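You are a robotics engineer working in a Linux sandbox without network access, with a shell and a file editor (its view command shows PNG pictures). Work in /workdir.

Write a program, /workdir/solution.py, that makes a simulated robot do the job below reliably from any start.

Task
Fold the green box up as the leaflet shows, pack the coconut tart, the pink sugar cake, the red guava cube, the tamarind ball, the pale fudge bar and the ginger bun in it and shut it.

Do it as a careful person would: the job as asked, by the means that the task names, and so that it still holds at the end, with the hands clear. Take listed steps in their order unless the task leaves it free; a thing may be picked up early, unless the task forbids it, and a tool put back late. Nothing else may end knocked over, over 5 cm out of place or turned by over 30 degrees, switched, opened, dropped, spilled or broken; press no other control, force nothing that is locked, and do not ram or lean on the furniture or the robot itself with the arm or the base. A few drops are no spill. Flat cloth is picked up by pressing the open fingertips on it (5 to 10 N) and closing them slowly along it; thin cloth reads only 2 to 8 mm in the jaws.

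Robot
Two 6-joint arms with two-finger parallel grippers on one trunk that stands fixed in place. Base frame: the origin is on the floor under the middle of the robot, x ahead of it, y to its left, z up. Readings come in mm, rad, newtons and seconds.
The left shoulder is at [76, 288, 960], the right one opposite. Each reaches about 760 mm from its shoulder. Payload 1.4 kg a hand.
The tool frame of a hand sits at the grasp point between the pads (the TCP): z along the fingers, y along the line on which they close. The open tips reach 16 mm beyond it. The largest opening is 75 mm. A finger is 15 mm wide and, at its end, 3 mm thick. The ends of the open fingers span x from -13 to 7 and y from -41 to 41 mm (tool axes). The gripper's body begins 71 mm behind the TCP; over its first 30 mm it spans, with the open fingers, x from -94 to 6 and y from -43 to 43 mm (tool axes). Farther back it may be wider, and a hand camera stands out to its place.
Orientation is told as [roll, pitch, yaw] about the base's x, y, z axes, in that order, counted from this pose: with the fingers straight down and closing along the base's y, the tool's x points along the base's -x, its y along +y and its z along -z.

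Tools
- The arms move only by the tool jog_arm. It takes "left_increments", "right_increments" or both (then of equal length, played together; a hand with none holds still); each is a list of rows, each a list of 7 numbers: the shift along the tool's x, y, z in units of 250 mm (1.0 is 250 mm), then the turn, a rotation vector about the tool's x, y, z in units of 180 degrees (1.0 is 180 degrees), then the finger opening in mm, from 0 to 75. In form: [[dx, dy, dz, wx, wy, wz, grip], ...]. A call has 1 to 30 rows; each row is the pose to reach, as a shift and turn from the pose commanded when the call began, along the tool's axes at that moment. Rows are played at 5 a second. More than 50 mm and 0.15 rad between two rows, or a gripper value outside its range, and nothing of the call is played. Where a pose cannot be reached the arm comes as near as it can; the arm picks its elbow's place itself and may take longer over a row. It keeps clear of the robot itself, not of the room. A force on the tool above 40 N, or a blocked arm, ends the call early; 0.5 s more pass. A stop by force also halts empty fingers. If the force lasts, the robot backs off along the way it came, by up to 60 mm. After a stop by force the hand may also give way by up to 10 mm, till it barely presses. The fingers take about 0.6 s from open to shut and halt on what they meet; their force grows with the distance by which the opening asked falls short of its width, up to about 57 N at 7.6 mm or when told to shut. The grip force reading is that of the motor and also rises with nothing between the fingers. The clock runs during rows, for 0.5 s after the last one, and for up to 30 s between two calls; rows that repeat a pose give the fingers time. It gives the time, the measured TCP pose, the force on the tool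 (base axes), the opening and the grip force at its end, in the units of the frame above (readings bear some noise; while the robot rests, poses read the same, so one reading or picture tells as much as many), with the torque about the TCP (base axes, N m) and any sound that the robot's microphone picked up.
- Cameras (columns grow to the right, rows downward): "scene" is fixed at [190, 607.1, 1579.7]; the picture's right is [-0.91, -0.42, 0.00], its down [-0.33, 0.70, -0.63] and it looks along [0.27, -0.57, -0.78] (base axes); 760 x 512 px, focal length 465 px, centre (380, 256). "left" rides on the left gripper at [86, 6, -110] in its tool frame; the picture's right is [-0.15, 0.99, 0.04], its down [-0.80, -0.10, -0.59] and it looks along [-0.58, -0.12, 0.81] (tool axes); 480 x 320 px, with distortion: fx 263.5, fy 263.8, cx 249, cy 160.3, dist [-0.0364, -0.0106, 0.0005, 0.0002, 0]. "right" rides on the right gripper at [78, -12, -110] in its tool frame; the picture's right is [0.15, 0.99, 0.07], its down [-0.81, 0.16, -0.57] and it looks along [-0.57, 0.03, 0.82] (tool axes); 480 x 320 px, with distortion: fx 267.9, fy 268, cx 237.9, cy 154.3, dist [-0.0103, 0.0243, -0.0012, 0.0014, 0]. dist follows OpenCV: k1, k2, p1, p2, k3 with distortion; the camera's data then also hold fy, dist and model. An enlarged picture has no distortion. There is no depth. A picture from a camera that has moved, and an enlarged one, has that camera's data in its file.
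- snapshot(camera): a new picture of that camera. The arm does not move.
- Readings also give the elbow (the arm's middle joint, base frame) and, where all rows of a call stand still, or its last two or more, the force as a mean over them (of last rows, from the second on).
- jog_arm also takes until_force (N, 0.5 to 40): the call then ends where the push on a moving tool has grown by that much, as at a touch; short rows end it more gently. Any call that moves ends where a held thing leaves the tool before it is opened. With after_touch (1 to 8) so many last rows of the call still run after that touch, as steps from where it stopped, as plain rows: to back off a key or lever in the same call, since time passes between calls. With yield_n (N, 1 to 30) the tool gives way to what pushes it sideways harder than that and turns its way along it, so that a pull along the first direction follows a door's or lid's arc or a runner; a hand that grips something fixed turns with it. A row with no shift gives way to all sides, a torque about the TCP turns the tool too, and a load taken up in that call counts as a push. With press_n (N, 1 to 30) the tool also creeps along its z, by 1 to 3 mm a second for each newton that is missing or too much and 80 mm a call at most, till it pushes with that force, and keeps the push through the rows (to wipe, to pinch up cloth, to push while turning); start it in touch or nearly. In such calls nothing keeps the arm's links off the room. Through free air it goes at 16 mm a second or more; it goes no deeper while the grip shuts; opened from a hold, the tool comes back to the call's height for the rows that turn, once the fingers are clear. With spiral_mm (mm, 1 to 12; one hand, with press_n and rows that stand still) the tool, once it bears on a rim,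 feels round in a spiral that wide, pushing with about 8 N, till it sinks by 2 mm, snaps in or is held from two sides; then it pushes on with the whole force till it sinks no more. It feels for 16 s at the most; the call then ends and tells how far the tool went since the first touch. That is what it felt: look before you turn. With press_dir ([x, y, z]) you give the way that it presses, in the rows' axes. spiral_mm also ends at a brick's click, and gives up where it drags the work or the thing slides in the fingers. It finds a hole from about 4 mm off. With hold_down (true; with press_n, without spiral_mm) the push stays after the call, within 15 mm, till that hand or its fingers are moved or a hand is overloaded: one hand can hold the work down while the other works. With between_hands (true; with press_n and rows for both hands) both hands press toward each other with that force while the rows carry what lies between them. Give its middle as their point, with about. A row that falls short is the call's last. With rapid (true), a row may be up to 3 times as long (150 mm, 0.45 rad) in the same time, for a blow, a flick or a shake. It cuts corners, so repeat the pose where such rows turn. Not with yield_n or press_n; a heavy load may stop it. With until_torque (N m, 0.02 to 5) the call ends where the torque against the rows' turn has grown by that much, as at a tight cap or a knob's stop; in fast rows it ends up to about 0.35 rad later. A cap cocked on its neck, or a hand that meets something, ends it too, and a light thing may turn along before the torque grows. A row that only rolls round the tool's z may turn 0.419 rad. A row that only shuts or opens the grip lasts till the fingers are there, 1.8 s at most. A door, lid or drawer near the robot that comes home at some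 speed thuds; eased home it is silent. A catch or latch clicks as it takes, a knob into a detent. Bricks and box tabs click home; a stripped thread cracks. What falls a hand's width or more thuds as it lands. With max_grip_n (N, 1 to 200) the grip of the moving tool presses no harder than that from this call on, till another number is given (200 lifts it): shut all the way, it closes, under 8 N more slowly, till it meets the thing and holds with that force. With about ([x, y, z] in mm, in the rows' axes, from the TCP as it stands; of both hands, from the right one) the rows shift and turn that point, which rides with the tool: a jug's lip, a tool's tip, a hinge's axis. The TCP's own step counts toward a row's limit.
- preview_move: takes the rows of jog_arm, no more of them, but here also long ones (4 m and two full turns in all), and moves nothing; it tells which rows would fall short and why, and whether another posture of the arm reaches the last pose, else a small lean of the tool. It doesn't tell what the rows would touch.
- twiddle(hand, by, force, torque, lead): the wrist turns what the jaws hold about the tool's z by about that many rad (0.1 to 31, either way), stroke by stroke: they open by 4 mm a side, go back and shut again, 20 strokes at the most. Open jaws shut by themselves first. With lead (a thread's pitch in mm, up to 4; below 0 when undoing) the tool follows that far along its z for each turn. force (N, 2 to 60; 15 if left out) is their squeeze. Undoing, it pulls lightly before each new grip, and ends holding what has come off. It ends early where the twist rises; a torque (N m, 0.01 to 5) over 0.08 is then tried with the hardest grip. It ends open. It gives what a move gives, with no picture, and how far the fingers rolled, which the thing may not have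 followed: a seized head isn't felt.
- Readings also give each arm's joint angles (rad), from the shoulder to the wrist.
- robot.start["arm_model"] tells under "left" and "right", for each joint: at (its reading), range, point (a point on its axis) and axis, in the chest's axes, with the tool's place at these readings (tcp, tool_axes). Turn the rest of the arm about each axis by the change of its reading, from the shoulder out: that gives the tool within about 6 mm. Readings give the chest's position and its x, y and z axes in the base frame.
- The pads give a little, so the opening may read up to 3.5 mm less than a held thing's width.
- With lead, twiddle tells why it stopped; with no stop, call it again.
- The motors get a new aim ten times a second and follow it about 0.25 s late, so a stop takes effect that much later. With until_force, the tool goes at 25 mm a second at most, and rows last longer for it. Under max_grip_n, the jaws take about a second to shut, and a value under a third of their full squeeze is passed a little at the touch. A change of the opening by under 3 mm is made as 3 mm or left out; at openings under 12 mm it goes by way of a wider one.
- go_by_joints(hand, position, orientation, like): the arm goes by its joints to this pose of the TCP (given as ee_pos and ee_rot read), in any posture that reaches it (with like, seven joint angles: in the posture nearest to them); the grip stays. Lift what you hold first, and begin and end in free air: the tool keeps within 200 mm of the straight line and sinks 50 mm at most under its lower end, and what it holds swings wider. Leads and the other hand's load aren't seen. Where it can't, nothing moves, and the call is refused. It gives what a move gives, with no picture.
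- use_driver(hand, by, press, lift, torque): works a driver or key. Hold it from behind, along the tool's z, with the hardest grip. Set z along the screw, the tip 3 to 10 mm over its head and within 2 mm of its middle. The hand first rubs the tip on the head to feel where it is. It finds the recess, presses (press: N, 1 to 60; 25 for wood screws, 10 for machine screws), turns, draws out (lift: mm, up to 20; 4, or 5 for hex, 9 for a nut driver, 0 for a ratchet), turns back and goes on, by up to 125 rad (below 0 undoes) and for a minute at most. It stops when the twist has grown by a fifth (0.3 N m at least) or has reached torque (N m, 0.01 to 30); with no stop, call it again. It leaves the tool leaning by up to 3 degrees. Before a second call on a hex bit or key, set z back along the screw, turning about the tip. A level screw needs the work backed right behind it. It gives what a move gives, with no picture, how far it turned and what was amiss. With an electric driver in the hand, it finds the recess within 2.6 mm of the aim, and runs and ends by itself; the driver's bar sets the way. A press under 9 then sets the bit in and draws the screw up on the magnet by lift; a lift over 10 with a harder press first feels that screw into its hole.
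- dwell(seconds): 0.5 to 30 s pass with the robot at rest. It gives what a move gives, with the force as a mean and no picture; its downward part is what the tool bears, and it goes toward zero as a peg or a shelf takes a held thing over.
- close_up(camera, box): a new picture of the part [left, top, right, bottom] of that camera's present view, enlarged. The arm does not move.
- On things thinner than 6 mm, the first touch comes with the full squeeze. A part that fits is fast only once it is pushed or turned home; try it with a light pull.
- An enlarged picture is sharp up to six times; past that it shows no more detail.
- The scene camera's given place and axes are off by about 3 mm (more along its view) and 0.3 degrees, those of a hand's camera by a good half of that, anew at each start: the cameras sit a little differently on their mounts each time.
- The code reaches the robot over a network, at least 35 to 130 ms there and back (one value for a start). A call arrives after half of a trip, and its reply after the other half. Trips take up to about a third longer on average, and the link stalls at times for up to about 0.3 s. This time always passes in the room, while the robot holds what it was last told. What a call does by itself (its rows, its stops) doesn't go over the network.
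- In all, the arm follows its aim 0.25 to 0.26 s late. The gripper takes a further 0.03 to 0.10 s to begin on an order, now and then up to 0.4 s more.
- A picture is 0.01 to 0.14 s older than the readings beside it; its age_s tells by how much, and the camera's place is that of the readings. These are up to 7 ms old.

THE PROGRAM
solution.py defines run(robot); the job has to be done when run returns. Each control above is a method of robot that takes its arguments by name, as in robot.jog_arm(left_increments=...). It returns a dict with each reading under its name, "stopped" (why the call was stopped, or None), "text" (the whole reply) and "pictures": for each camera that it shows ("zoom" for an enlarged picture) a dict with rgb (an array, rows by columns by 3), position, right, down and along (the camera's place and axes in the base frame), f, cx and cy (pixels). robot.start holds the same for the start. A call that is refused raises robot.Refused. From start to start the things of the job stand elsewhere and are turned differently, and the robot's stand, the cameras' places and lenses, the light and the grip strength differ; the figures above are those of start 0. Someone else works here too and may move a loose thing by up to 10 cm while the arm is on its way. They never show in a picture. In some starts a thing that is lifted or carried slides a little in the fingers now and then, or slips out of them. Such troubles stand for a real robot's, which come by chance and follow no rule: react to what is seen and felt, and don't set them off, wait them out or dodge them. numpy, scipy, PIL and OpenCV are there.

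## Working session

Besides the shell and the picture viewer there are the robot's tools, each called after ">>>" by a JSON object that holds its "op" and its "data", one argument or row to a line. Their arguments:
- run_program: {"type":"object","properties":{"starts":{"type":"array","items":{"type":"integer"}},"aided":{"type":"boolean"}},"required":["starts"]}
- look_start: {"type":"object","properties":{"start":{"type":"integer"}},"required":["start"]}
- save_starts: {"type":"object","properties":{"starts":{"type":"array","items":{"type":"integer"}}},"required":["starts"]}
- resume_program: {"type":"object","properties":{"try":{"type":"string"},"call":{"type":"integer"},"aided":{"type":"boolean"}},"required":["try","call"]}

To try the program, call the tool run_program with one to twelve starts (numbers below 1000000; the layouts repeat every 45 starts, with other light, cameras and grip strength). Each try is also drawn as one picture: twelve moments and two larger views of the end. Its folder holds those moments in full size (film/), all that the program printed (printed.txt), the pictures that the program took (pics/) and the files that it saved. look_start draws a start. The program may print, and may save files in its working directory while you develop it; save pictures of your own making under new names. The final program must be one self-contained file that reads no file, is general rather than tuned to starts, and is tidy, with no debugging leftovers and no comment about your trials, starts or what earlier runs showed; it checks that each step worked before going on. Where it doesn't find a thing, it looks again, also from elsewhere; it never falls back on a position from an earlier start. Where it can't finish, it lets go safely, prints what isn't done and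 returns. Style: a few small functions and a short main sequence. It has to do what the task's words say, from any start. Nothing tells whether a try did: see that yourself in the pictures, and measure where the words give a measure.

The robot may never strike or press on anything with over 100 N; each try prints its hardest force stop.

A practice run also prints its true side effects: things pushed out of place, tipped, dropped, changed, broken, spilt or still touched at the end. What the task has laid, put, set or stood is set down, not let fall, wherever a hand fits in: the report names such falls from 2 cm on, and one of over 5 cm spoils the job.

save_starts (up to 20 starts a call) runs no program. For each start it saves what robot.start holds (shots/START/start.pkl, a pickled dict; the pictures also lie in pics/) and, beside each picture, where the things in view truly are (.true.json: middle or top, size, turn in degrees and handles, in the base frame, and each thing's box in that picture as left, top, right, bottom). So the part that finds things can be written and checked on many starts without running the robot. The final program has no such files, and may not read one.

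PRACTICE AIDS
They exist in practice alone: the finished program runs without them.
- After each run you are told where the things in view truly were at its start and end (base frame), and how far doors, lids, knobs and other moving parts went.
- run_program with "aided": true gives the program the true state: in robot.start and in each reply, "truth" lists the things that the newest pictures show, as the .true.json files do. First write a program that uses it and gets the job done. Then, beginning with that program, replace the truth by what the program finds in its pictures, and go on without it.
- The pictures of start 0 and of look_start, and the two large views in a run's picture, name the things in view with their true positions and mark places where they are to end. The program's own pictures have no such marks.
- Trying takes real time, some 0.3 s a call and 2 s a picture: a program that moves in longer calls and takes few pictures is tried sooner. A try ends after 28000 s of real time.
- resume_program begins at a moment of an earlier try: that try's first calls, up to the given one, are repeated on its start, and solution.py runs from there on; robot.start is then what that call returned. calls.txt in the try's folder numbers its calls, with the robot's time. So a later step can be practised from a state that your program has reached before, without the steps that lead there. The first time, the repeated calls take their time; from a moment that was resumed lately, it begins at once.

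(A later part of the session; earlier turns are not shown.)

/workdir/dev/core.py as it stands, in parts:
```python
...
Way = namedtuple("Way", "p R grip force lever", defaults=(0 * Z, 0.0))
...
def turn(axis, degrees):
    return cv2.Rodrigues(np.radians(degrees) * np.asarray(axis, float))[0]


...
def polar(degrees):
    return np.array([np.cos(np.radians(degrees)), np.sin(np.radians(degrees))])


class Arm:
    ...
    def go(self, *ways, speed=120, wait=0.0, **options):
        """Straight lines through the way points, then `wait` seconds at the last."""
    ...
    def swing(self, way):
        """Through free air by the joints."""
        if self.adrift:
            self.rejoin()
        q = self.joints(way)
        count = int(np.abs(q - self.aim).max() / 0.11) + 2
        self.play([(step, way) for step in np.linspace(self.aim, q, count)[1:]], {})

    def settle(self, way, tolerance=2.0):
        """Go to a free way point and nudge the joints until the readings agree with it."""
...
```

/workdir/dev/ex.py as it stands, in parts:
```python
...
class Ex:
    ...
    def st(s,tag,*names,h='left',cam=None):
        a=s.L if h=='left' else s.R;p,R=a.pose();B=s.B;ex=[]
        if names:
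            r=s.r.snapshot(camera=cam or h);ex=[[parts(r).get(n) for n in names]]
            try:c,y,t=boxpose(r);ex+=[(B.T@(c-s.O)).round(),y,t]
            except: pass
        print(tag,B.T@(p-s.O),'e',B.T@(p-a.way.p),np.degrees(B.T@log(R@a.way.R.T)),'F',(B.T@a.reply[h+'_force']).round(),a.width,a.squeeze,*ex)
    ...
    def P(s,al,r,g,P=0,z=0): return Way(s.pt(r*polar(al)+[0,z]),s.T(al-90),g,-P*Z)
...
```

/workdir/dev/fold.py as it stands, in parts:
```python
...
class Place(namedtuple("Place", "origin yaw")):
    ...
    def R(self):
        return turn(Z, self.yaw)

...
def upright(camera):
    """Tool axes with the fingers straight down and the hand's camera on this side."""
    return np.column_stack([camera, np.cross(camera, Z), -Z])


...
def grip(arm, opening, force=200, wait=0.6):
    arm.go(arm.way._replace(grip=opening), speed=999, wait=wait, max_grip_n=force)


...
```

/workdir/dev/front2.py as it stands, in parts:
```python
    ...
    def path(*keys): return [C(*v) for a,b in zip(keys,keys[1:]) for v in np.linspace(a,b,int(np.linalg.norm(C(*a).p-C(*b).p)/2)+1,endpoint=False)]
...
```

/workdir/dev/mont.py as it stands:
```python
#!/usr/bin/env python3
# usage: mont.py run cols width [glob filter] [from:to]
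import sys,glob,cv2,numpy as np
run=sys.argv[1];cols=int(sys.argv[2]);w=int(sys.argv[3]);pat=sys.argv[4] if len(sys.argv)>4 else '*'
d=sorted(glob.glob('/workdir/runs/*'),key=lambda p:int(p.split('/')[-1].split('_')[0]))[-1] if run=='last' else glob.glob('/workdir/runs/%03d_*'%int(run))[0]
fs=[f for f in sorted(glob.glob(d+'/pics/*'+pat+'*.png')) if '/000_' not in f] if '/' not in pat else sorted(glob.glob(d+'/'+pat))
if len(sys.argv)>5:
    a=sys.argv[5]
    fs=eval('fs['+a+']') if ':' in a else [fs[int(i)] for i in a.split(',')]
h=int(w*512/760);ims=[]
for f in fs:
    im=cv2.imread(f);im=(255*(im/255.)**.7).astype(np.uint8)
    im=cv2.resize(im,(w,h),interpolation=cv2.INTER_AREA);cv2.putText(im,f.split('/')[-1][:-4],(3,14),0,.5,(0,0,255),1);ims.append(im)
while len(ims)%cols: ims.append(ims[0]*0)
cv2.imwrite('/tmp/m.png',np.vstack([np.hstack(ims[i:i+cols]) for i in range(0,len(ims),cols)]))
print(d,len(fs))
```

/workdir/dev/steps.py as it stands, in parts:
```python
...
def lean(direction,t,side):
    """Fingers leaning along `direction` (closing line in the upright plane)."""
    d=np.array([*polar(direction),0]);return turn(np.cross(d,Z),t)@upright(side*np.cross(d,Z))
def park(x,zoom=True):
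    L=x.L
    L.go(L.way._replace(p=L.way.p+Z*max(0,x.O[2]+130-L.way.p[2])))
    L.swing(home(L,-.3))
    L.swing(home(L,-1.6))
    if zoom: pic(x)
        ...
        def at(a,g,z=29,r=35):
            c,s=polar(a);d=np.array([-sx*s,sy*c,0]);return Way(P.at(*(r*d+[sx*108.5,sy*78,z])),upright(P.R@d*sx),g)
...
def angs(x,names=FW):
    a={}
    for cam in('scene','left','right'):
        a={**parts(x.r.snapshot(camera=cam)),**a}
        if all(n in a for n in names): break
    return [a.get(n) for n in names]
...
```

>>> {"op": "resume_program", "data": {
  "try": "066_start0",
  "call": 798,
  "aided": true
}}

```text
start 0: the program ran to its end; ended at 1163 s after 116 calls; force stops 0; side effects: none; picture: runs/068_start0/film.png
truly, at the start (base frame, mm): green box middle [428.0, 93.0, 738.0], turned 19.0 degrees; coconut tart middle [664.0, -187.0, 751.0], turned -24.0 degrees; green box inside top [427.0, 95.0, 739.0], turned 19.0 degrees; pink sugar cake middle [620.0, -255.0, 752.0], turned -53.0 degrees; red guava cube middle [514.0, -202.0, 752.0], turned 165.0 degrees; tamarind ball middle [566.0, -325.0, 753.0], turned 88.0 degrees; pale fudge bar middle [590.0, -146.0, 750.0], turned -166.0 degrees; ginger bun middle [499.0, -278.0, 752.0], turned 173.0 degrees; green box left side middle [307.0, 51.0, 738.0], turned to 0.0 degrees (shut 90.0, open 0.0); green box left back ear middle [273.0, 149.0, 738.0], turned to 0.0 degrees (shut 90.0, open 0.0); green box left front ear middle [341.0, -48.0, 738.0], turned to 0.0 degrees (shut 90.0, open 0.0); green box back wall middle [394.0, 191.0, 738.0], turned to -0.0 degrees (shut 90.0, open 0.0); green box front wall middle [462.0, -4.0, 738.0], turned to -0.0 degrees (shut 90.0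, open 0.0); green box wall top middle [470.0, -28.0, 738.0], turned to -0.0 degrees (shut 90.0, open 0.0); green box left lid wing middle [249.0, 248.0, 738.0], turned to 0.0 degrees (shut 90.0, open 0.0); green box inner wall middle [478.0, -51.0, 738.0], turned to 0.0 degrees (shut 90.0, open 0.0)
truly, at the end (base frame, mm): green box middle [405.0, 112.0, 738.0], turned 1.0 degrees; coconut tart middle [664.0, -187.0, 751.0], turned -24.0 degrees; green box inside top [405.0, 113.0, 739.0], turned 1.0 degrees; pink sugar cake middle [620.0, -255.0, 752.0], turned -53.0 degrees; red guava cube middle [514.0, -202.0, 752.0], turned 165.0 degrees; tamarind ball middle [566.0, -325.0, 753.0], turned 88.0 degrees; pale fudge bar middle [590.0, -146.0, 750.0], turned -166.0 degrees; ginger bun middle [499.0, -278.0, 752.0], turned 173.0 degrees; green box wall top middle [406.0, 33.0, 781.0], turned to 81.1 degrees (shut 90.0, open 0.0); green box front wall middle [406.0, 30.0, 760.0], turned to 89.4 degrees (shut 90.0, open 0.0); green box inner wall middle [406.0, 37.0, 761.0], turned to 97.9 degrees (shut 90.0, open 0.0); green box left side middle [298.0, 111.0, 760.0], turned to 89.4 degrees (shut 90.0, open 0.0); green box right side middle [511.0, 113.0, 760.0], turned to 89.9 degrees (shut 90.0, open 0.0); green box left back ear middle [322.0, 190.0, 760.0], turned to 87.2 degrees (shut 90.0, open 0.0); green box back wall middle [404.0, 211.0, 751.0], turned to 36.0 degrees (shut 90.0, open 0.0); green box right back ear middle [486.0, 192.0, 759.0], turned to 87.8 degrees (shut 90.0, open 0.0)
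truly, parts that move: green box left side turns from 90 (shut) to 0 (open) degrees: 0 at the start, 0 to 89.4 on the way, 89.4 at the end; green box left back ear turns from 90 (shut) to 0 (open) degrees: 0 at the start, 0 to 87.4 on the way, 87.2 at the end; green box left front ear turns from 90 (shut) to 0 (open) degrees: 0 at the start, 0 to 89.5 on the way, 89.5 at the end; green box back wall turns from 90 (shut) to 0 (open) degrees: -0 at the start, -0 to 38.5 on the way, 36 at the end; green box front wall turns from 90 (shut) to 0 (open) degrees: -0 at the start, -0 to 89.4 on the way, 89.4 at the end; green box wall top turns from 90 (shut) to 0 (open) degrees: -0 at the start, -0 to 81.1 on the way, 81.1 at the end; green box left lid wing turns from 90 (shut) to 0 (open) degrees: 0 at the start, 0 to 84 on the way, 84 at the end; green box inner wall turns from 90 (shut) to 0 (open) degrees: 0 at the start, 0 to 97.9 on the way, 97.9 at the end
0.0, 89.4, 89.9]
hold [-21.9 -80.   32.9] e [-1.9 -2.2  4.9] [ 0.6 -0.4  0.1] F [-5. -7.  1.] 16.1 0.0 [None, -0.5, 88.8, 84.0, None, 89.4, None] [  1. -35.   2.] 0.0 0
(45, 0) [  3.5 201.  121.7] e [ 3.5 -2.5  3.8] [-0.5 -1.  -0.4] F [ 6.  6. -1.] 0.0 43.9 [None, -0.5, 88.8, None, None, 89.4, None] [  2. -38.   2.] 0.0 0
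(60, 3) [  3.  158.3 151.9] e [ 3.  -5.2  3.1] [-0.8 -0.8 -0.3] F [ 5.  5. -0.] 0.0 44.0 [None, 0.3, 88.8, None, None, 89.4, None] [  2. -54.   2.] 0.0 0
(75, 4) [  0.5 113.1 169.1] e [ 0.5 -7.5  3.7] [-1.1 -0.2 -0.9] F [6. 4. 0.] 0.0 43.8 [36.0, 0.2, 89.1, None, None, 89.4, None] [  2. -66.   2.] 1.0 0
(88, 6) [ -2.7  71.3 172.9] e [-2.7 -7.   2.9] [-1.8 -0.2 -1.1] F [6. 3. 0.] 0.0 43.9 [36.0, 0.2, 89.1, None, None, 89.4, None] [  2. -66.   2.] 1.0 0
(88, 18) [ -3.6  46.4 166.4] e [-3.6 -6.   0.1] [-1.5  0.6 -1. ] F [ 7.  2. -0.] 0.0 43.5 [36.0, 0.2, 89.1, None, None, 89.4, None] [  2. -66.   2.] 1.0 0
(88, 28) [ -3.3  26.8 160.2] e [-3.3 -5.   1.1] [-1.2  0.3 -0.8] F [ 8.  3. -0.] 0.0 44.1 [36.0, 0.2, 89.1, None, None, 89.4, None] [  2. -66.   2.] 1.0 0
(88, 40) [ -5.7   4.3 143.5] e [-5.7 -4.9 -2.4] [-0.9  1.3 -0.9] F [1. 1. 3.] 0.0 44.2 [36.0, 0.2, 89.1, 84.0, None, None, None] [  2. -66.   2.] 1.0 0
(88, 50) [ -7.  -10.6 126.9] e [-7.  -3.4 -4.7] [-0.3  1.5 -0.8] F [0. 2. 3.] 0.0 44.0 [36.0, 0.2, None, 84.0, None, None, None] [  2. -66.   2.] 1.0 0
(86, 62) [ -6.1 -21.3 108.1] e [-6.1 -1.9 -6.4] [ 0.   1.5 -0.6] F [0. 2. 3.] 0.0 43.8 [36.0, 0.2, None, None, None, None, None] [  2. -66.   2.] 1.0 0
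(84, 74) [ -8.7 -27.9  89. ] e [-8.7  0.4 -6.3] [ 0.5  1.7 -0.2] F [-1.  2.  3.] 0.0 43.7 [36.0, 0.2, None, None, None, None, None] [  2. -66.   2.] 1.0 0
(84, 84) [ -8.2 -31.7  67.2] e [-8.2  3.7 -7.5] [ 0.9  1.7 -0.1] F [0. 0. 3.] 0.0 43.6 [36.0, None, None, None, None, 89.4, None] [  2. -66.   2.] 1.0 0
(86, 90) [ -7.2 -36.2  49.7] e [-7.2  3.7 -7.9] [1.4 1.4 0.1] F [-0.  2.  3.] 0.0 44.1 [36.0, None, None, None, None, 89.4, None] [  2. -66.   2.] 1.0 0
2 [ -4.3 -39.   41.8] e [-4.3  4.5 -7.2] [1.3 0.9 0.2] F [1. 2. 3.] 0.0 43.7 [36.0, None, None, None, None, 89.4, None] [  2. -66.   2.] 1.0 0
[]
6 [-13.9 -30.3  24.8] e [-13.9  13.2 -24.2] [4.3 2.9 1.2] F [ 0. -0.  3.] 0.0 44.2 [36.0, None, None, None, None, 89.4, None] [  2. -66.   2.] 1.0 0
[]
12 [-26.5 -17.4   3.9] e [-26.5  26.1 -45.1] [8.7 4.7 1.4] F [ 1. -1.  2.] 0.0 44.1 [36.0, None, None, None, None, 89.4, None] [  2. -66.   2.] 1.0 0
[]
[36.0, 0.2, None, None, None, 89.4, None]
```

```bash
cd /workdir && head -42 runs/068_start0/printed.txt | cut -c1-170; grep -n "" runs/068_start0/calls.txt | sed -n '45,75p' | cut -d: -f2 | tr '\n' ';'; python3 dev/mont.py last 4 400 'film/*.png' 4:12
```

```text
STATE OFF 323.2
[-2.2  0.8  1.8  1.   1.  -0.6] [-31.8 556.7 765.9] [38.5, None, None, None, None, 89.4, 89.9]
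rest 0.1
shut w70.0 S11 e -3 -1 -5 | 0.1
8 w68.9 S14 e -2 -4 -7 | 18.0
14 w67.5 S6 e -2 -4 -7 | 29.3
20 w64.7 S10 e -2 -5 -6 | 43.2
24 w50.6 S5 e 1 -3 -7 | 42.9
est 39
rest 24.8
pre [-24.3 299.3  22.2] e [0.7 1.  0.5] [-0.   0.1 -0.1] F [-0. -0.  3.] 55.0 0.0 [24.8] [ 0. 19. 55.] 0.0 40
catch [-25.8 280.2  22.3] e [-0.8 -6.9  4.8] [-2.4 -0.   0.6] F [ 5.  6. -1.] 2.2 56.6 [61.0] [ 2. 12. 58.] 0.0 43
r 22.440715896221256
152 [-20.8 255.3  13.4] e [ 4.2 -2.4  0.8] [-1.1  0.  -0.5] F [-1.  2.  2.] 2.0 57.1 [150.1] [ 6. 20. 54.] 0.0 40
lid flap 152
back [-23.7 284.5  25.6] e [ 1.3 -1.   1.2] [ 0.  -0.  -0.1] F [-7. -3.  2.] 2.0 57.0 [89.1] [ 3. 22. 54.] 0.0 39
off [-18.8 285.1  82. ] e [ 6.2 -0.6 -0. ] [ 0.6 -1.2 -0.3] F [-1.  0. -2.] 45.3 0.0 [89.1] [ 3. 22. 54.] 0.0 39
up [-23.4 200.7 151.2] e [ 1.6 -2.7 -4.6] [-1.8  0.4 -0.7] F [-7.  2. -1.] 2.0 52.6 [None, 0.6, 88.5, 84.0, 90.0, None, None] [ 0. -9.  2.] 0.0 0
[35.5, 0.1, 88.8, 84.0, 90.0, 89.4, 89.9]
hold [-21.9 -80.   32.9] e [-1.9 -2.2  4.9] [ 0.6 -0.4  0.1] F [-5. -7.  1.] 16.1 0.0 [None, -0.5, 88.8, 84.0, None, 89.4, None] [  1. -35.   2.] 0.0 0
(45, 0) [  3.5 201.  121.7] e [ 3.5 -2.5  3.8] [-0.5 -1.  -0.4] F [ 6.  6. -1.] 0.0 43.9 [None, -0.5, 88.8, None, None, 89.4, None] [  2. -38.   2.] 0.0 0
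(60, 3) [  3.  158.3 151.9] e [ 3.  -5.2  3.1] [-0.8 -0.8 -0.3] F [ 5.  5. -0.] 0.0 44.0 [None, 0.3, 88.8, None, None, 89.4, None] [  2. -54.   2.] 0.0 0
(75, 4) [  0.5 113.1 169.1] e [ 0.5 -7.5  3.7] [-1.1 -0.2 -0.9] F [6. 4. 0.] 0.0 43.8 [36.0, 0.2, 89.1, None, None, 89.4, None] [  2. -66.   2.] 1.0 0
(88, 6) [ -2.7  71.3 172.9] e [-2.7 -7.   2.9] [-1.8 -0.2 -1.1] F [6. 3. 0.] 0.0 43.9 [36.0, 0.2, 89.1, None, None, 89.4, None] [  2. -66.   2.] 1.0 0
(88, 18) [ -3.6  46.4 166.4] e [-3.6 -6.   0.1] [-1.5  0.6 -1. ] F [ 7.  2. -0.] 0.0 43.5 [36.0, 0.2, 89.1, None, None, 89.4, None] [  2. -66.   2.] 1.0 0
(88, 28) [ -3.3  26.8 160.2] e [-3.3 -5.   1.1] [-1.2  0.3 -0.8] F [ 8.  3. -0.] 0.0 44.1 [36.0, 0.2, 89.1, None, None, 89.4, None] [  2. -66.   2.] 1.0 0
(88, 40) [ -5.7   4.3 143.5] e [-5.7 -4.9 -2.4] [-0.9  1.3 -0.9] F [1. 1. 3.] 0.0 44.2 [36.0, 0.2, 89.1, 84.0, None, None, None] [  2. -66.   2.] 1.0 0
(88, 50) [ -7.  -10.6 126.9] e [-7.  -3.4 -4.7] [-0.3  1.5 -0.8] F [0. 2. 3.] 0.0 44.0 [36.0, 0.2, None, 84.0, None, None, None] [  2. -66.   2.] 1.0 0
(86, 62) [ -6.1 -21.3 108.1] e [-6.1 -1.9 -6.4] [ 0.   1.5 -0.6] F [0. 2. 3.] 0.0 43.8 [36.0, 0.2, None, None, None, None, None] [  2. -66.   2.] 1.0 0
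(84, 74) [ -8.7 -27.9  89. ] e [-8.7  0.4 -6.3] [ 0.5  1.7 -0.2] F [-1.  2.  3.] 0.0 43.7 [36.0, 0.2, None, None, None, None, None] [  2. -66.   2.] 1.0 0
(84, 84) [ -8.2 -31.7  67.2] e [-8.2  3.7 -7.5] [ 0.9  1.7 -0.1] F [0. 0. 3.] 0.0 43.6 [36.0, None, None, None, None, 89.4, None] [  2. -66.   2.] 1.0 0
(86, 90) [ -7.2 -36.2  49.7] e [-7.2  3.7 -7.9] [1.4 1.4 0.1] F [-0.  2.  3.] 0.0 44.1 [36.0, None, None, None, None, 89.4, None] [  2. -66.   2.] 1.0 0
2 [ -4.3 -39.   41.8] e [-4.3  4.5 -7.2] [1.3 0.9 0.2] F [1. 2. 3.] 0.0 43.7 [36.0, None, None, None, None, 89.4, None] [  2. -66.   2.] 1.0 0
[]
6 [-13.9 -30.3  24.8] e [-13.9  13.2 -24.2] [4.3 2.9 1.2] F [ 0. -0.  3.] 0.0 44.2 [36.0, None, None, None, None, 89.4, None] [  2. -66.   2.] 1.0 0
[]
12 [-26.5 -17.4   3.9] e [-26.5  26.1 -45.1] [8.7 4.7 1.4] F [ 1. -1.  2.] 0.0 44.1 [36.0, None, None, None, None, 89.4, None] [  2. -66.   2.] 1.0 0
[]
[36.0, 0.2, None, None, None, 89.4, None]
45 69.2 s jog_arm;46 71.5 s jog_arm;47 78.0 s jog_arm;48 79.9 s jog_arm;49 81.7 s jog_arm;50 81.7 s snapshot;51 86.2 s dwell;52 87.0 s jog_arm;53 87.0 s snapshot;54 88.6 s jog_arm;55 90.3 s jog_arm;56 90.4 s snapshot;57 90.4 s snapshot;58 93.2 s jog_arm;59 94.3 s jog_arm;60 95.4 s jog_arm;61 96.3 s jog_arm;62 97.2 s jog_arm;63 97.3 s snapshot;64 97.3 s snapshot;65 97.4 s snapshot;66 98.5 s jog_arm;67 100.1 s jog_arm;68 101.0 s jog_arm;69 102.0 s jog_arm;70 102.9 s jog_arm;71 103.8 s jog_arm;72 107.1 s jog_arm;73 107.1 s snapshot;74 108.9 s jog_arm;75 108.9 s snapshot;/workdir/runs/068_start0 8
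```

View /tmp/m.png

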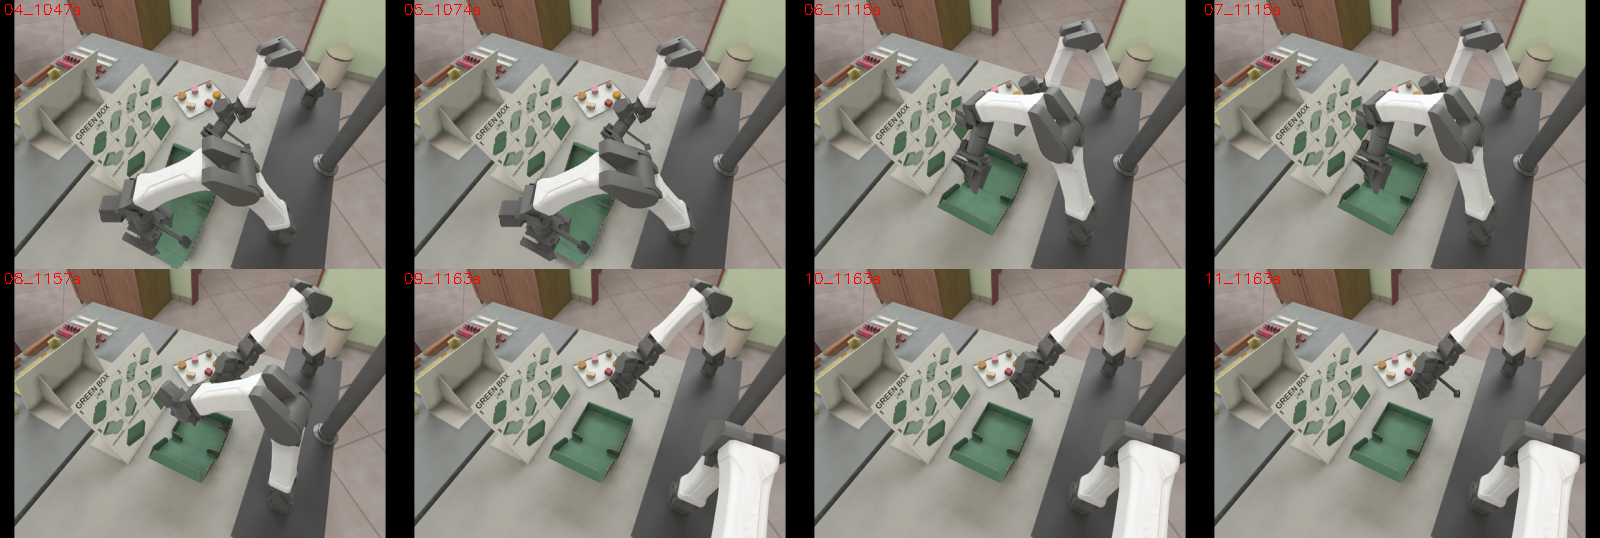

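```bash
cd /workdir && cp solution.py dev/lower1.py && cat > solution.py <<'E'
import sys,os
sys.path.insert(0,'/workdir/dev')
from steps import *
LID=('back wall','lid','lid flap','left lid wing','left side')
def run(robot):
    x=Ex(robot);L,R=x.L,x.R;P=x.look()
    def K(b,l,off=4,r=125,t=45,f=0):
        y,z=[81.5,1.5]+43.5*polar(b)+r*polar(b+l)+off*polar(b+l-90)
        return Way(P.at(0,y,z),P.R@turn(X,-t)@turn(Y,-15)@upright(-X),0,f*P.R@[0,*polar(b+l+90)])
    L.swing(K(50,0,r=230,t=0));L.go(K(36,0,30,r=200),K(36,0,30))
    W=lambda z,g,f=0:Way(P.at(-20,-77.8,z),P.R@turn(Y,-30)@upright(-X),g,-f*Z)
    R.swing(W(90,40));R.settle(W(60,40),3);R.go(W(28,40));grip(R,0,25,1.2);x.st('hold',*LID,h='right')
    for b,l in((38,0),(60,3),(75,4),(88,6),(88,28)):
        L.go(K(b,l,f=1.5),speed=80);x.st((b,l),*LID)
    grip(R,40);R.go(W(60,40),W(60,40)._replace(p=P.at(-20,-200,80)))
    for b,l in((88,40),(88,50),(86,62),(84,74),(84,84),(86,90)):
        L.go(K(b,l,f=2),speed=60);x.st((b,l),*LID)
    for f in(2,6,12):
        L.go(K(90,90,f=f),speed=30,wait=1);x.st(f,*LID);print([l for l in L.reply['text'].split('\n') if 'heard' in l])
    robot.snapshot(camera='right')
    L.go(K(90,90,20),K(90,90,120),speed=50);print(angs(x,LID));park(x)
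E
python3 dev/dry.py 403 178 0 | tail -1
```

```text
{'w': (947, 'run:10', [18.0, 158.0, 209.0], [-1.0, 0.0, -0.3], 93), 'z': (291, 'run:10', [18.0, 158.0, 209.0], [-1.0, 0.0, -0.3], 93), 'b': (859, 'run:10', [18.0, 158.0, 209.0], [-1.0, 0.0, -0.3], 93)}Traceback (most recent call last):
  File "/workdir/dev/dry.py", line 26, in <module>
    try: runpy.run_path('/workdir/solution.py')['run'](Rb())
         ~~~~~~~~~~~~~~~~~~~~~~~~~~~~~~~~~~~~~~~~~~~~~^^^^^^
  File "/workdir/solution.py", line 10, in run
    L.swing(K(50,0,r=230,t=0));L.go(K(36,0,30,r=200),K(36,0,30))
                               ~~~~^^^^^^^^^^^^^^^^^^^^^^^^^^^^^
  File "/workdir/dev/core.py", line 107, in go
    q = self.joints(way, q)
  File "/workdir/dev/core.py", line 93, in joints
    raise Trouble(f"the {self.name} hand cannot reach {np.round(way.p)}")
core.Trouble: the left hand cannot reach [403. 474. 857.]
```

```bash
cd /workdir && sed -i 's/turn(X,-t)@turn(Y,-15)/turn(X,-t)@turn(Y,-30)/; s/t=45,f=0/t=40,f=0/' solution.py && python3 dev/dry.py 403 178 0 2>&1 | tail -1
```

```text
{'w': (233, 'run:15', [-2.0, -180.0, 60.0], [-0.9, 0.0, -0.5], 58), 'z': (73, 'run:19', [18.0, -145.0, 49.0], [-0.9, -0.3, -0.4], 78), 'b': (101, 'run:15', [-2.0, -180.0, 60.0], [-0.9, 0.0, -0.5], 58)}
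```

>>> {"op": "resume_program", "data": {
  "try": "068_start0",
  "call": 63,
  "aided": true
}}

```text
start 0: the program ran to its end; ended at 146 s after 50 calls; force stops 0; side effects: none; picture: runs/069_start0/film.png
truly, at the start (base frame, mm): green box middle [428.0, 93.0, 738.0], turned 19.0 degrees; coconut tart middle [664.0, -187.0, 751.0], turned -24.0 degrees; green box inside top [427.0, 95.0, 739.0], turned 19.0 degrees; pink sugar cake middle [620.0, -255.0, 752.0], turned -53.0 degrees; red guava cube middle [514.0, -202.0, 752.0], turned 165.0 degrees; tamarind ball middle [566.0, -325.0, 753.0], turned 88.0 degrees; pale fudge bar middle [590.0, -146.0, 750.0], turned -166.0 degrees; ginger bun middle [499.0, -278.0, 752.0], turned 173.0 degrees; green box left side middle [307.0, 51.0, 738.0], turned to 0.0 degrees (shut 90.0, open 0.0); green box left back ear middle [273.0, 149.0, 738.0], turned to 0.0 degrees (shut 90.0, open 0.0); green box left front ear middle [341.0, -48.0, 738.0], turned to 0.0 degrees (shut 90.0, open 0.0); green box back wall middle [394.0, 191.0, 738.0], turned to -0.0 degrees (shut 90.0, open 0.0); green box front wall middle [462.0, -4.0, 738.0], turned to -0.0 degrees (shut 90.0, open 0.0); green box wall top middle [470.0, -28.0, 738.0], turned to -0.0 degrees (shut 90.0, open 0.0); green box left lid wing middle [249.0, 248.0, 738.0], turned to 0.0 degrees (shut 90.0, open 0.0); green box inner wall middle [478.0, -51.0, 738.0], turned to 0.0 degrees (shut 90.0, open 0.0)
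truly, at the end (base frame, mm): green box middle [419.0, 92.0, 738.0], turned 18.0 degrees; coconut tart middle [664.0, -187.0, 751.0], turned -24.0 degrees; green box inside top [419.0, 94.0, 739.0], turned 18.0 degrees; pink sugar cake middle [620.0, -255.0, 752.0], turned -53.0 degrees; red guava cube middle [514.0, -202.0, 752.0], turned 165.0 degrees; pale fudge bar middle [590.0, -146.0, 750.0], turned -166.0 degrees; ginger bun middle [499.0, -278.0, 752.0], turned 173.0 degrees; green box inner wall middle [467.0, -53.0, 738.0], turned to -0.0 degrees (shut 90.0, open 0.0); green box wall top middle [459.0, -30.0, 738.0], turned to -0.0 degrees (shut 90.0, open 0.0); green box front wall middle [452.0, -6.0, 738.0], turned to 0.2 degrees (shut 90.0, open 0.0); green box left front ear middle [332.0, -47.0, 746.0], turned to 0.0 degrees (shut 90.0, open 0.0); baking tray middle [572.0, -225.0, 740.0], turned -33.0 degrees; green box right front ear middle [574.0, 32.0, 738.0], turned to 0.1 degrees (shut 90.0, open 0.0); green box left side middle [299.0, 53.0, 746.0], turned to 22.5 degrees (shut 90.0, open 0.0); green box right side middle [541.0, 132.0, 738.0], turned to 0.0 degrees (shut 90.0, open 0.0); green box back wall middle [387.0, 190.0, 738.0], turned to 0.0 degrees (shut 90.0, open 0.0)
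truly, parts that move: green box left side turns from 90 (shut) to 0 (open) degrees: 0 at the start, 0 to 46.3 on the way, 22.5 at the end; green box left back ear turns from 90 (shut) to 0 (open) degrees: 0 at the start, 0 to 0.1 on the way, 0 at the end; green box left front ear turns from 90 (shut) to 0 (open) degrees: 0 at the start, 0 to 0 on the way, 0 at the end; green box back wall turns from 90 (shut) to 0 (open) degrees: -0 at the start, -0 to 0.1 on the way, 0 at the end; green box front wall turns from 90 (shut) to 0 (open) degrees: -0 at the start, -0 to 0.2 on the way, 0.2 at the end; green box wall top turns from 90 (shut) to 0 (open) degrees: -0 at the start, -0 to -0 on the way, -0 at the end; green box left lid wing turns from 90 (shut) to 0 (open) degrees: 0 at the start, 0 to 0 on the way, 0 at the end; green box inner wall turns from 90 (shut) to 0 (open) degrees: 0 at the start, 0 to 0 on the way, -0 at the end
hold [-17.7 -77.1  29.5] e [2.3 0.7 1.5] [ 0.3 -0.5 -0.1] F [-7. -3.  1.] 0.0 24.4 [None, -0.0, 0.0, 0.0, 22.5] [0. 0. 2.] 18.0 0
(38, 0) [  9.1 213.  113.5] e [ 9.1 -3.7 11.5] [-0.1 -1.7 -1.6] F [-1.  0. -3.] 0.0 43.8 [None, -0.0, 0.0, None, 22.5] [0. 0. 2.] 18.0 0
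(60, 3) [  4.4 155.4 155.3] e [ 4.4 -8.1  6.5] [-0.6 -0.3 -1.6] F [ 0.  1. -4.] 0.0 44.3 [0.0, -0.0, None, None, 22.5] [0. 0. 2.] 18.0 0
(75, 4) [  0.6 115.2 166.6] e [ 0.6 -5.3  1.1] [-0.2  0.8 -1.5] F [-4.  2. -3.] 0.0 43.9 [0.0, None, None, None, 22.5] [0. 0. 2.] 18.0 0
(88, 6) [ -0.2  73.4 163.7] e [-0.2 -4.9 -6.2] [ 0.4  2.4 -1.7] F [-4.  4. -0.] 0.0 44.3 [0.0, None, None, None, 22.5] [0. 0. 2.] 18.0 0
(88, 28) [ -5.4  29.5 147.2] e [ -5.4  -2.4 -11.8] [ 1.4  2.9 -1.5] F [-3.  5.  0.] 0.0 43.1 [0.0, None, None, None, 22.5] [0. 0. 2.] 18.0 0
(88, 40) [ -4.9   9.1 131.8] e [ -4.9  -0.1 -14.1] [ 1.9  3.2 -1.3] F [-4.  5.  1.] 0.0 43.6 [0.0, None, None, None, 22.5] [0. 0. 2.] 18.0 0
(88, 50) [ -6.7  -4.  113.5] e [ -6.7   3.2 -18.1] [ 2.4  3.3 -1.1] F [-3.  5.  2.] 0.0 43.9 [0.0, None, None, None, 22.5] [0. 0. 2.] 18.0 0
(86, 62) [ -7.6 -13.9  95.9] e [ -7.6   5.4 -18.7] [ 2.8  3.6 -0.8] F [-3.  5.  1.] 0.0 43.6 [0.0, None, None, None, 22.5] [0. 0. 2.] 18.0 0
(84, 74) [ -7.8 -21.2  75.4] e [ -7.8   7.2 -19.9] [ 3.1  3.6 -0.6] F [-3.  4.  1.] 0.0 43.8 [0.0, None, None, None, 22.5] [0. 0. 2.] 18.0 0
(84, 84) [ -7.  -24.1  53.6] e [ -7.   11.3 -21.1] [ 3.6  3.7 -0.2] F [-2.  4.  2.] 0.0 43.5 [0.0, None, None, None, 22.5] [0. 0. 2.] 18.0 0
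(86, 90) [ -6.3 -28.8  37.9] e [ -6.3  11.  -19.7] [ 3.6  3.4 -0.1] F [-2.  4.  3.] 0.0 43.8 [0.0, None, None, None, 22.5] [0. 0. 2.] 18.0 0
2 [ -4.3 -32.8  29.8] e [ -4.3  10.7 -19.2] [3.3 3.  0.2] F [-3.  3.  3.] 0.0 43.6 [0.0, None, None, None, 22.5] [0. 0. 2.] 18.0 0
[]
6 [-11.9 -21.3  14.5] e [-11.9  22.2 -34.5] [6.1 4.7 0.6] F [1. 0. 4.] 0.0 43.8 [0.0, None, None, None, 22.5] [0. 0. 2.] 18.0 0
[]
12 [-19.3 -12.1   3.9] e [-19.3  31.4 -45.1] [7.7 5.3 0.2] F [ 1. -2.  7.] 0.0 43.8 [0.0, None, None, None, 22.5] [0. 0. 2.] 18.0 0
[]
[0.0, None, None, None, 22.5]
```

```bash
cd /workdir && sed -n '838,866p' runs/068_start0/calls.txt | tr '\n' ';'
```

```text
838 1094.6 s jog_arm;839 1095.7 s jog_arm;840 1095.8 s snapshot;841 1098.5 s jog_arm;842 1099.3 s jog_arm;843 1100.4 s jog_arm;844 1100.5 s snapshot;845 1101.8 s jog_arm;846 1103.0 s jog_arm;847 1103.0 s snapshot;848 1103.0 s snapshot;849 1103.8 s jog_arm;850 1105.4 s jog_arm;851 1106.3 s jog_arm;852 1107.7 s jog_arm;853 1109.4 s jog_arm;854 1112.4 s jog_arm;855 1112.4 s snapshot;856 1113.8 s jog_arm;857 1114.9 s jog_arm;858 1115.0 s snapshot;859 1115.0 s snapshot;860 1115.1 s snapshot;861 1115.1 s snapshot;862 1119.5 s jog_arm;863 1123.2 s jog_arm;864 1124.7 s jog_arm;865 1125.7 s jog_arm;866 1126.6 s jog_arm;
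```

>>> {"op": "resume_program", "data": {
  "try": "068_start0",
  "call": 858,
  "aided": true
}}

```text
start 0: the program ran to its end; ended at 1165 s after 54 calls; force stops 0; side effects: none; picture: runs/070_start0/film.png
truly, at the start (base frame, mm): green box middle [428.0, 93.0, 738.0], turned 19.0 degrees; coconut tart middle [664.0, -187.0, 751.0], turned -24.0 degrees; green box inside top [427.0, 95.0, 739.0], turned 19.0 degrees; pink sugar cake middle [620.0, -255.0, 752.0], turned -53.0 degrees; red guava cube middle [514.0, -202.0, 752.0], turned 165.0 degrees; tamarind ball middle [566.0, -325.0, 753.0], turned 88.0 degrees; pale fudge bar middle [590.0, -146.0, 750.0], turned -166.0 degrees; ginger bun middle [499.0, -278.0, 752.0], turned 173.0 degrees; green box left side middle [307.0, 51.0, 738.0], turned to 0.0 degrees (shut 90.0, open 0.0); green box left back ear middle [273.0, 149.0, 738.0], turned to 0.0 degrees (shut 90.0, open 0.0); green box left front ear middle [341.0, -48.0, 738.0], turned to 0.0 degrees (shut 90.0, open 0.0); green box back wall middle [394.0, 191.0, 738.0], turned to -0.0 degrees (shut 90.0, open 0.0); green box front wall middle [462.0, -4.0, 738.0], turned to -0.0 degrees (shut 90.0, open 0.0); green box wall top middle [470.0, -28.0, 738.0], turned to -0.0 degrees (shut 90.0, open 0.0); green box left lid wing middle [249.0, 248.0, 738.0], turned to 0.0 degrees (shut 90.0, open 0.0); green box inner wall middle [478.0, -51.0, 738.0], turned to 0.0 degrees (shut 90.0, open 0.0)
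truly, at the end (base frame, mm): green box middle [407.0, -91.0, 742.0], turned 4.0 degrees; coconut tart middle [664.0, -187.0, 751.0], turned -24.0 degrees; green box inside top [407.0, -89.0, 744.0], turned 4.0 degrees; pink sugar cake middle [620.0, -255.0, 752.0], turned -53.0 degrees; red guava cube middle [514.0, -202.0, 752.0], turned 165.0 degrees; tamarind ball middle [566.0, -325.0, 753.0], turned 88.0 degrees; pale fudge bar middle [590.0, -146.0, 750.0], turned -166.0 degrees; ginger bun middle [499.0, -278.0, 752.0], turned 173.0 degrees; green box left back ear middle [320.0, -16.0, 760.0], turned to 88.3 degrees (shut 90.0, open 0.0); green box back wall middle [401.0, 8.0, 750.0], turned to 38.3 degrees (shut 90.0, open 0.0); green box lid middle [396.0, 84.0, 812.0], turned to 5.0 degrees (shut 90.0, open 0.0); green box left lid wing middle [293.0, 69.0, 826.0], turned to 84.0 degrees (shut 90.0, open 0.0); green box left side middle [301.0, -97.0, 764.0], turned to 89.4 degrees (shut 90.0, open 0.0); green box right back ear middle [484.0, -6.0, 759.0], turned to 89.0 degrees (shut 90.0, open 0.0); green box wall top middle [412.0, -167.0, 790.0], turned to 81.5 degrees (shut 90.0, open 0.0); green box lid flap middle [393.0, 131.0, 875.0], turned to 88.8 degrees (shut 90.0, open 0.0)
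truly, parts that move: green box left side turns from 90 (shut) to 0 (open) degrees: 0 at the start, 0 to 89.4 on the way, 89.4 at the end; green box left back ear turns from 90 (shut) to 0 (open) degrees: 0 at the start, 0 to 88.5 on the way, 88.3 at the end; green box left front ear turns from 90 (shut) to 0 (open) degrees: 0 at the start, 0 to 90 on the way, 89.5 at the end; green box back wall turns from 90 (shut) to 0 (open) degrees: -0 at the start, -0 to 42.3 on the way, 38.3 at the end; green box front wall turns from 90 (shut) to 0 (open) degrees: -0 at the start, -0 to 90.6 on the way, 89.4 at the end; green box wall top turns from 90 (shut) to 0 (open) degrees: -0 at the start, -0 to 82.1 on the way, 81.5 at the end; green box left lid wing turns from 90 (shut) to 0 (open) degrees: 0 at the start, 0 to 84 on the way, 84 at the end; green box inner wall turns from 90 (shut) to 0 (open) degrees: 0 at the start, 0 to 98.4 on the way, 97.4 at the end
STATE OFF 2.1
hold [-18.3 -75.9  33.3] e [1.7 1.9 5.3] [ 1.  -0.6  0. ] F [-2. -4.  1.] 9.0 32.7 [None, -0.0, 88.8, 84.0, 89.4] [0. 0. 2.] 0.0 0
(38, 0) [  1.2 214.6 105.2] e [ 1.2 -2.2  3.1] [ 0.1 -0.5 -0.5] F [ 3.  5. -0.] 0.0 44.4 [None, 0.3, 88.8, 84.0, 89.4] [ 0. -1.  2.] 0.0 0
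(60, 3) [  2.5 158.9 153.5] e [ 2.5 -4.7  4.7] [-1.  -1.2 -0.8] F [5. 5. 1.] 0.0 43.7 [None, 3.2, 88.8, 84.0, 89.4] [0. 0. 3.] 0.0 1
(75, 4) [  0.  114.4 170.1] e [ 0.  -6.1  4.6] [-0.9 -1.  -1.2] F [5. 4. 0.] 0.0 43.8 [None, 5.6, 88.8, 84.0, 89.4] [0. 0. 3.] 0.0 1
(88, 6) [ -1.2  73.5 172.7] e [-1.2 -4.8  2.7] [-0.9 -0.7 -1.4] F [ 5.  4. -1.] 0.0 43.7 [None, 7.2, 88.8, 84.0, 89.4] [ 0. -1.  3.] 0.0 1
(88, 28) [ -3.4  30.6 159.9] e [-3.4 -1.2  0.8] [-0.1 -0.1 -1.2] F [5. 3. 0.] 0.0 43.9 [None, 22.3, 88.8, 84.0, 89.4] [ 0. -1.  5.] 0.0 2
(88, 40) [ -7.6   4.8 141.8] e [-7.6 -4.4 -4.2] [-0.7  1.3 -1.2] F [1. 2. 3.] 0.0 43.7 [None, 5.8, 88.8, 84.0, 89.4] [  22. -213.    2.] 7.0 0
(88, 50) [ -8.8  -9.8 124.1] e [-8.8 -2.6 -7.5] [-0.5  2.  -1.1] F [-0.  2.  3.] 0.0 44.1 [35.9, 5.2, 88.8, 84.0, 89.4] [   4. -246.    5.] 3.0 2
(86, 62) [-10.6 -20.1 105.4] e [-10.6  -0.7  -9.1] [ 0.   2.3 -0.7] F [1. 2. 3.] 0.0 43.7 [35.1, 5.1, 88.8, 84.0, 89.4] [   4. -269.   11.] 4.0 7
(84, 74) [ -9.8 -27.8  84.9] e [ -9.8   0.6 -10.4] [ 0.4  2.5 -0.4] F [-0.  2.  3.] 0.0 44.2 [35.9, 5.0, 88.8, 84.0, 89.4] [   4. -269.    6.] 4.0 3
(84, 84) [ -8.7 -32.7  64.8] e [-8.7  2.7 -9.9] [ 0.9  2.5 -0.3] F [1. 2. 3.] 0.0 44.3 [35.9, 5.0, 88.8, 84.0, 89.4] [   4. -269.    6.] 4.0 3
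(86, 90) [ -8.9 -36.1  47. ] e [ -8.9   3.8 -10.6] [ 1.3  2.5 -0. ] F [0. 2. 3.] 0.0 43.3 [35.9, 5.0, 88.8, 84.0, 89.4] [   4. -269.    6.] 4.0 3
2 [ -5.3 -39.3  39.1] e [-5.3  4.2 -9.9] [1.1 1.7 0.3] F [0. 1. 4.] 0.0 43.1 [35.9, 5.0, 88.8, 84.0, 89.4] [   4. -269.    6.] 4.0 3
[]
6 [-15.9 -33.4  24. ] e [-15.9  10.1 -25. ] [3.4 3.7 1.4] F [0. 1. 2.] 0.0 43.6 [35.9, 5.0, 88.8, 84.0, 89.4] [   4. -269.    6.] 4.0 3
[]
12 [-36.5 -21.2   3.5] e [-36.5  22.3 -45.5] [7.  7.6 2.2] F [0. 0. 3.] 0.0 43.9 [35.9, 5.0, 88.8, 84.0, 89.4] [   4. -269.    6.] 4.0 3
[]
[38.3, 5.0, 88.8, 84.0, 89.4]
```

```bash
cd /workdir && cat > solution.py <<'E'
import sys,os
sys.path.insert(0,'/workdir/dev')
from steps import *
LID=('back wall','lid','lid flap','left lid wing','left side')
def run(robot):
    x=Ex(robot);L,R=x.L,x.R;P=x.look()
    def K(b,l,off=4,r=125,t=40,f=0):
        y,z=[81.5,1.5]+43.5*polar(b)+r*polar(b+l)+off*polar(b+l-90)
        return Way(P.at(0,y,z),P.R@turn(X,-t)@turn(Y,-30)@upright(-X),0,f*P.R@[0,*polar(b+l+90)])
    def st(t): x.st(t,*LID,cam='right');[print(l) for l in L.reply['text'].split('\n') if 'heard' in l]
    W=lambda y,z,f=0:Way(P.at(0,y,z),lean(P.yaw+80,45,-1),0,f*P.R@Y)
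    R.swing(W(-130,90));R.settle(W(-95,28),3);R.go(W(-86,28),speed=30)
    L.swing(K(50,0,r=230,t=0));L.go(K(36,0,30,r=200),K(36,0,30))
    for b,l,r in((38,0,135),(60,3,135),(75,4,128),(88,6,120),(88,28,115),(88,50,115),(86,62,115),(84,74,115),(84,84,115),(86,90,115)):
        L.go(K(b,l,r=r,f=1.7),speed=80);st((b,l))
    for f in(2,6,12):
        L.go(K(90,90,r=115,f=f),speed=30,wait=1);st(f)
    robot.snapshot(camera='left')
    L.go(K(90,90,20),K(90,90,120),speed=50);print(angs(x,LID));park(x)
E
python3 dev/dry.py 403 178 0 2>&1| tail -1
```

```text
{'w': (306, 'run:19', [18.0, -145.0, 65.0], [-0.9, -0.3, -0.4], 78), 'z': (54, 'run:12', [18.0, -197.0, 28.0], [-1.0, 0.2, -0.0], 264), 'b': (98, 'run:19', [18.0, -145.0, 65.0], [-0.9, -0.3, -0.4], 78)}
```

>>> {"op": "resume_program", "data": {
  "try": "068_start0",
  "call": 858,
  "aided": true
}}

```text
start 0: the program ran to its end; ended at 1158 s after 46 calls; force stops 0; side effects: sweet box flap is still touched; picture: runs/071_start0/film.png
truly, at the start (base frame, mm): green box middle [428.0, 93.0, 738.0], turned 19.0 degrees; coconut tart middle [664.0, -187.0, 751.0], turned -24.0 degrees; green box inside top [427.0, 95.0, 739.0], turned 19.0 degrees; pink sugar cake middle [620.0, -255.0, 752.0], turned -53.0 degrees; red guava cube middle [514.0, -202.0, 752.0], turned 165.0 degrees; tamarind ball middle [566.0, -325.0, 753.0], turned 88.0 degrees; pale fudge bar middle [590.0, -146.0, 750.0], turned -166.0 degrees; ginger bun middle [499.0, -278.0, 752.0], turned 173.0 degrees; green box left side middle [307.0, 51.0, 738.0], turned to 0.0 degrees (shut 90.0, open 0.0); green box left back ear middle [273.0, 149.0, 738.0], turned to 0.0 degrees (shut 90.0, open 0.0); green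 box left front ear middle [341.0, -48.0, 738.0], turned to 0.0 degrees (shut 90.0, open 0.0); green box back wall middle [394.0, 191.0, 738.0], turned to -0.0 degrees (shut 90.0, open 0.0); green box front wall middle [462.0, -4.0, 738.0], turned to -0.0 degrees (shut 90.0, open 0.0); green box wall top middle [470.0, -28.0, 738.0], turned to -0.0 degrees (shut 90.0, open 0.0); green box left lid wing middle [249.0, 248.0, 738.0], turned to 0.0 degrees (shut 90.0, open 0.0); green box inner wall middle [478.0, -51.0, 738.0], turned to 0.0 degrees (shut 90.0, open 0.0)
truly, at the end (base frame, mm): green box middle [411.0, 118.0, 822.0], turned -2.0 degrees; coconut tart middle [664.0, -187.0, 751.0], turned -24.0 degrees; green box inside top [411.0, 117.0, 823.0], turned -2.0 degrees; ginger bun middle [499.0, -278.0, 752.0], turned 173.0 degrees; green box wall top middle [409.0, 79.0, 741.0], turned to 81.3 degrees (shut 90.0, open 0.0); green box inner wall middle [410.0, 99.0, 746.0], turned to 97.6 degrees (shut 90.0, open 0.0); green box front wall middle [410.0, 101.0, 739.0], turned to 89.4 degrees (shut 90.0, open 0.0); green box left side middle [303.0, 101.0, 821.0], turned to 89.3 degrees (shut 90.0, open 0.0); green box right side middle [517.0, 93.0, 821.0], turned to 89.8 degrees (shut 90.0, open 0.0); green box left back ear middle [328.0, 96.0, 900.0], turned to 88.6 degrees (shut 90.0, open 0.0); green box back wall middle [410.0, 99.0, 918.0], turned to 45.1 degrees (shut 90.0, open 0.0); green box lid middle [407.0, 25.0, 983.0], turned to 1.1 degrees (shut 90.0, open 0.0); green box left lid wing middle [303.0, 16.0, 972.0], turned to 84.0 degrees (shut 90.0, open 0.0); green box right lid wing middle [509.0, 8.0, 972.0], turned to 89.9 degrees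 (shut 90.0, open 0.0); green box lid flap middle [405.0, -44.0, 1020.0], turned to 89.0 degrees (shut 90.0, open 0.0); leaflet middle [709.0, 161.0, 869.0], turned -90.0 degrees
truly, parts that move: green box left side turns from 90 (shut) to 0 (open) degrees: 0 at the start, 0 to 89.4 on the way, 89.3 at the end; green box left back ear turns from 90 (shut) to 0 (open) degrees: 0 at the start, 0 to 88.6 on the way, 88.6 at the end; green box left front ear turns from 90 (shut) to 0 (open) degrees: 0 at the start, 0 to 0 on the way, 0 at the end; green box back wall turns from 90 (shut) to 0 (open) degrees: -0 at the start, -0 to 78.3 on the way, 45.1 at the end; green box front wall turns from 90 (shut) to 0 (open) degrees: -0 at the start, -0 to 90.6 on the way, 89.4 at the end; green box wall top turns from 90 (shut) to 0 (open) degrees: -0 at the start, -0 to 81.3 on the way, 81.3 at the end; green box left lid wing turns from 90 (shut) to 0 (open) degrees: 0 at the start, 0 to 84 on the way, 84 at the end; green box inner wall turns from 90 (shut) to 0 (open) degrees: 0 at the start, 0 to 97.9 on the way, 97.6 at the end
STATE OFF 2.1
(38, 0) [  1.5 220.6 112.8] e [ 1.5 -4.   4.6] [-0.8 -0.5 -0.3] F [ 4.  5. -2.] 0.0 43.4 [42.0, 0.1, 88.8, 84.0, 89.4] [-1.  0.  2.] 0.0 0
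(60, 3) [  2.2 162.1 165.3] e [ 2.2 -6.   7.6] [-1.1 -1.5 -1. ] F [4. 6. 0.] 0.0 43.9 [55.4, 2.3, 88.8, 84.0, 89.4] [ 0. -7.  8.] 0.0 4
(75, 4) [ -0.1 114.3 173.5] e [-0.1 -6.8  5.1] [-1.5 -0.9 -1.1] F [5. 6. 1.] 0.0 44.0 [68.5, 4.5, 88.8, 84.0, 89.4] [ 0. -8.  9.] 0.0 5
(88, 6) [ -2.6  70.7 169.3] e [-2.6 -7.9  4.4] [-1.4 -0.4 -1.5] F [6. 4. 0.] 0.0 43.8 [78.0, 6.1, 88.8, 84.0, 89.4] [-1. -6. 17.] 1.0 11
(88, 28) [ -6.  30. 149.] e [-6.  -6.2 -1.1] [-0.9  0.7 -1.6] F [4. 2. 2.] 0.0 44.0 [48.6, 2.0, None, 84.0, 89.4] [ -2. -16.  81.] 4.0 57
(88, 50) [ 11.    6.1 141.1] e [11.   5.8 16.2] [-1.2 -2.8  0.5] F [-3.  9. 12.] 0.0 44.0 [47.1, 1.8, None, 84.0, 89.4] [ 12. -36.  73.] -8.0 61
(86, 62) [ 24.2  -3.3 142.8] e [24.2  7.6 33.5] [-2.5 -6.5  1.1] F [-5. 13. 17.] 0.0 44.0 [46.9, 1.8, None, 84.0, 89.4] [ 23. -43.  74.] -12.0 63
(84, 74) [ -7.9 -20.2  84. ] e [-7.9 -1.1 -7.6] [ 0.3  1.8 -0.3] F [-1.  2.  2.] 0.0 43.8 [45.6, 0.8, None, 84.0, 89.4] [  3. -31.  77.] -1.0 69
(84, 84) [-10.  -24.4  63.2] e [-10.    1.2  -9.4] [ 0.5  2.3 -0.1] F [2. 2. 2.] 0.0 43.4 [45.5, 0.8, None, 84.0, 89.4] [  3. -33.  78.] -2.0 71
(86, 90) [ -8.4 -26.   46.4] e [ -8.4   3.9 -10.5] [1.  2.1 0.2] F [1. 2. 3.] 0.0 44.3 [45.4, 0.8, None, 84.0, 89.4] [  3. -31.  78.] -2.0 69
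2 [ -6.9 -29.4  38.4] e [ -6.9   4.1 -10.6] [1.4 1.5 0.5] F [1. 2. 1.] 0.0 44.0 [45.3, 0.8, None, 84.0, 89.4] [  3. -31.  78.] -1.0 69
6 [-15.4 -23.6  25.5] e [-15.4   9.9 -23.5] [3.  3.5 1.5] F [0. 0. 3.] 0.0 43.3 [45.3, 0.8, None, 84.0, 89.4] [  3. -27.  76.] -1.0 66
12 [-34.8 -10.8   3.5] e [-34.8  22.7 -45.5] [7.2 7.5 2. ] F [-0.  0.  2.] 0.0 43.4 [44.9, 0.8, None, 84.0, 89.4] [  2. -21.  71.] 0.0 59
[45.1, 1.1, 89.0, 84.0, 89.4]
```

```bash
cd /workdir && cat > solution.py <<'E'
import sys,os
sys.path.insert(0,'/workdir/dev')
from steps import *
LID=('back wall','lid','lid flap','left lid wing','left side')
def run(robot):
    x=Ex(robot);L,R=x.L,x.R;P=x.look()
    def K(b,l,t,off=0,f=0,dr=0):
        d=max(0,109-t-b-l);c,s=27*polar(d)
        y,z=[81.5,1.5]+43.5*polar(b)+(154-c+dr)*polar(b+l)+(4+s+off)*polar(b+l-90)
        return Way(P.at(0,y,z),P.R@turn(X,-t)@turn(Y,-15-max(0,t)/3)@upright(-X),0,f*P.R@[0,*polar(b+l+90+d)])
    def st(t): x.st(t,*LID,cam='right');[print(l) for l in L.reply['text'].split('\n') if 'heard' in l]
    W=lambda y,z,f=0:Way(P.at(0,y,z),lean(P.yaw+80,48,-1),0,f*P.R@Y)
    R.swing(W(-130,90));R.settle(W(-95,30),3);R.go(W(-85,30),speed=30)
    L.swing(K(50,0,0,dr=90));L.go(K(36,0,33,15,dr=70),K(36,0,33,15))
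    for k in((38,0,33),(60,3,8),(75,5,-9),(88,8,-22),(88,28,-22),(88,45,-15),(86,62,0),(84,74,10),(84,84,10),(86,90,10)):
        L.go(K(*k,f=2*(k[0]>40)),speed=80);st(k)
    for f in(2,6,12):
        L.go(K(90,90,10,f=f),speed=30,wait=1);st(f)
    robot.snapshot(camera='left')
    L.go(K(90,90,10,20),K(90,90,10,120),speed=50);print(angs(x,LID));park(x)
E
python3 dev/dry.py 403 178 0 2>&1| tail -1
```

```text
{'w': (231, 'run:18', [18.0, -147.0, 49.0], [-0.9, -0.1, -0.3], 78), 'z': (53, 'run:13', [18.0, -197.0, 30.0], [-1.0, 0.2, -0.0], 264), 'b': (53, 'run:18', [18.0, -147.0, 49.0], [-0.9, -0.1, -0.3], 78)}
```

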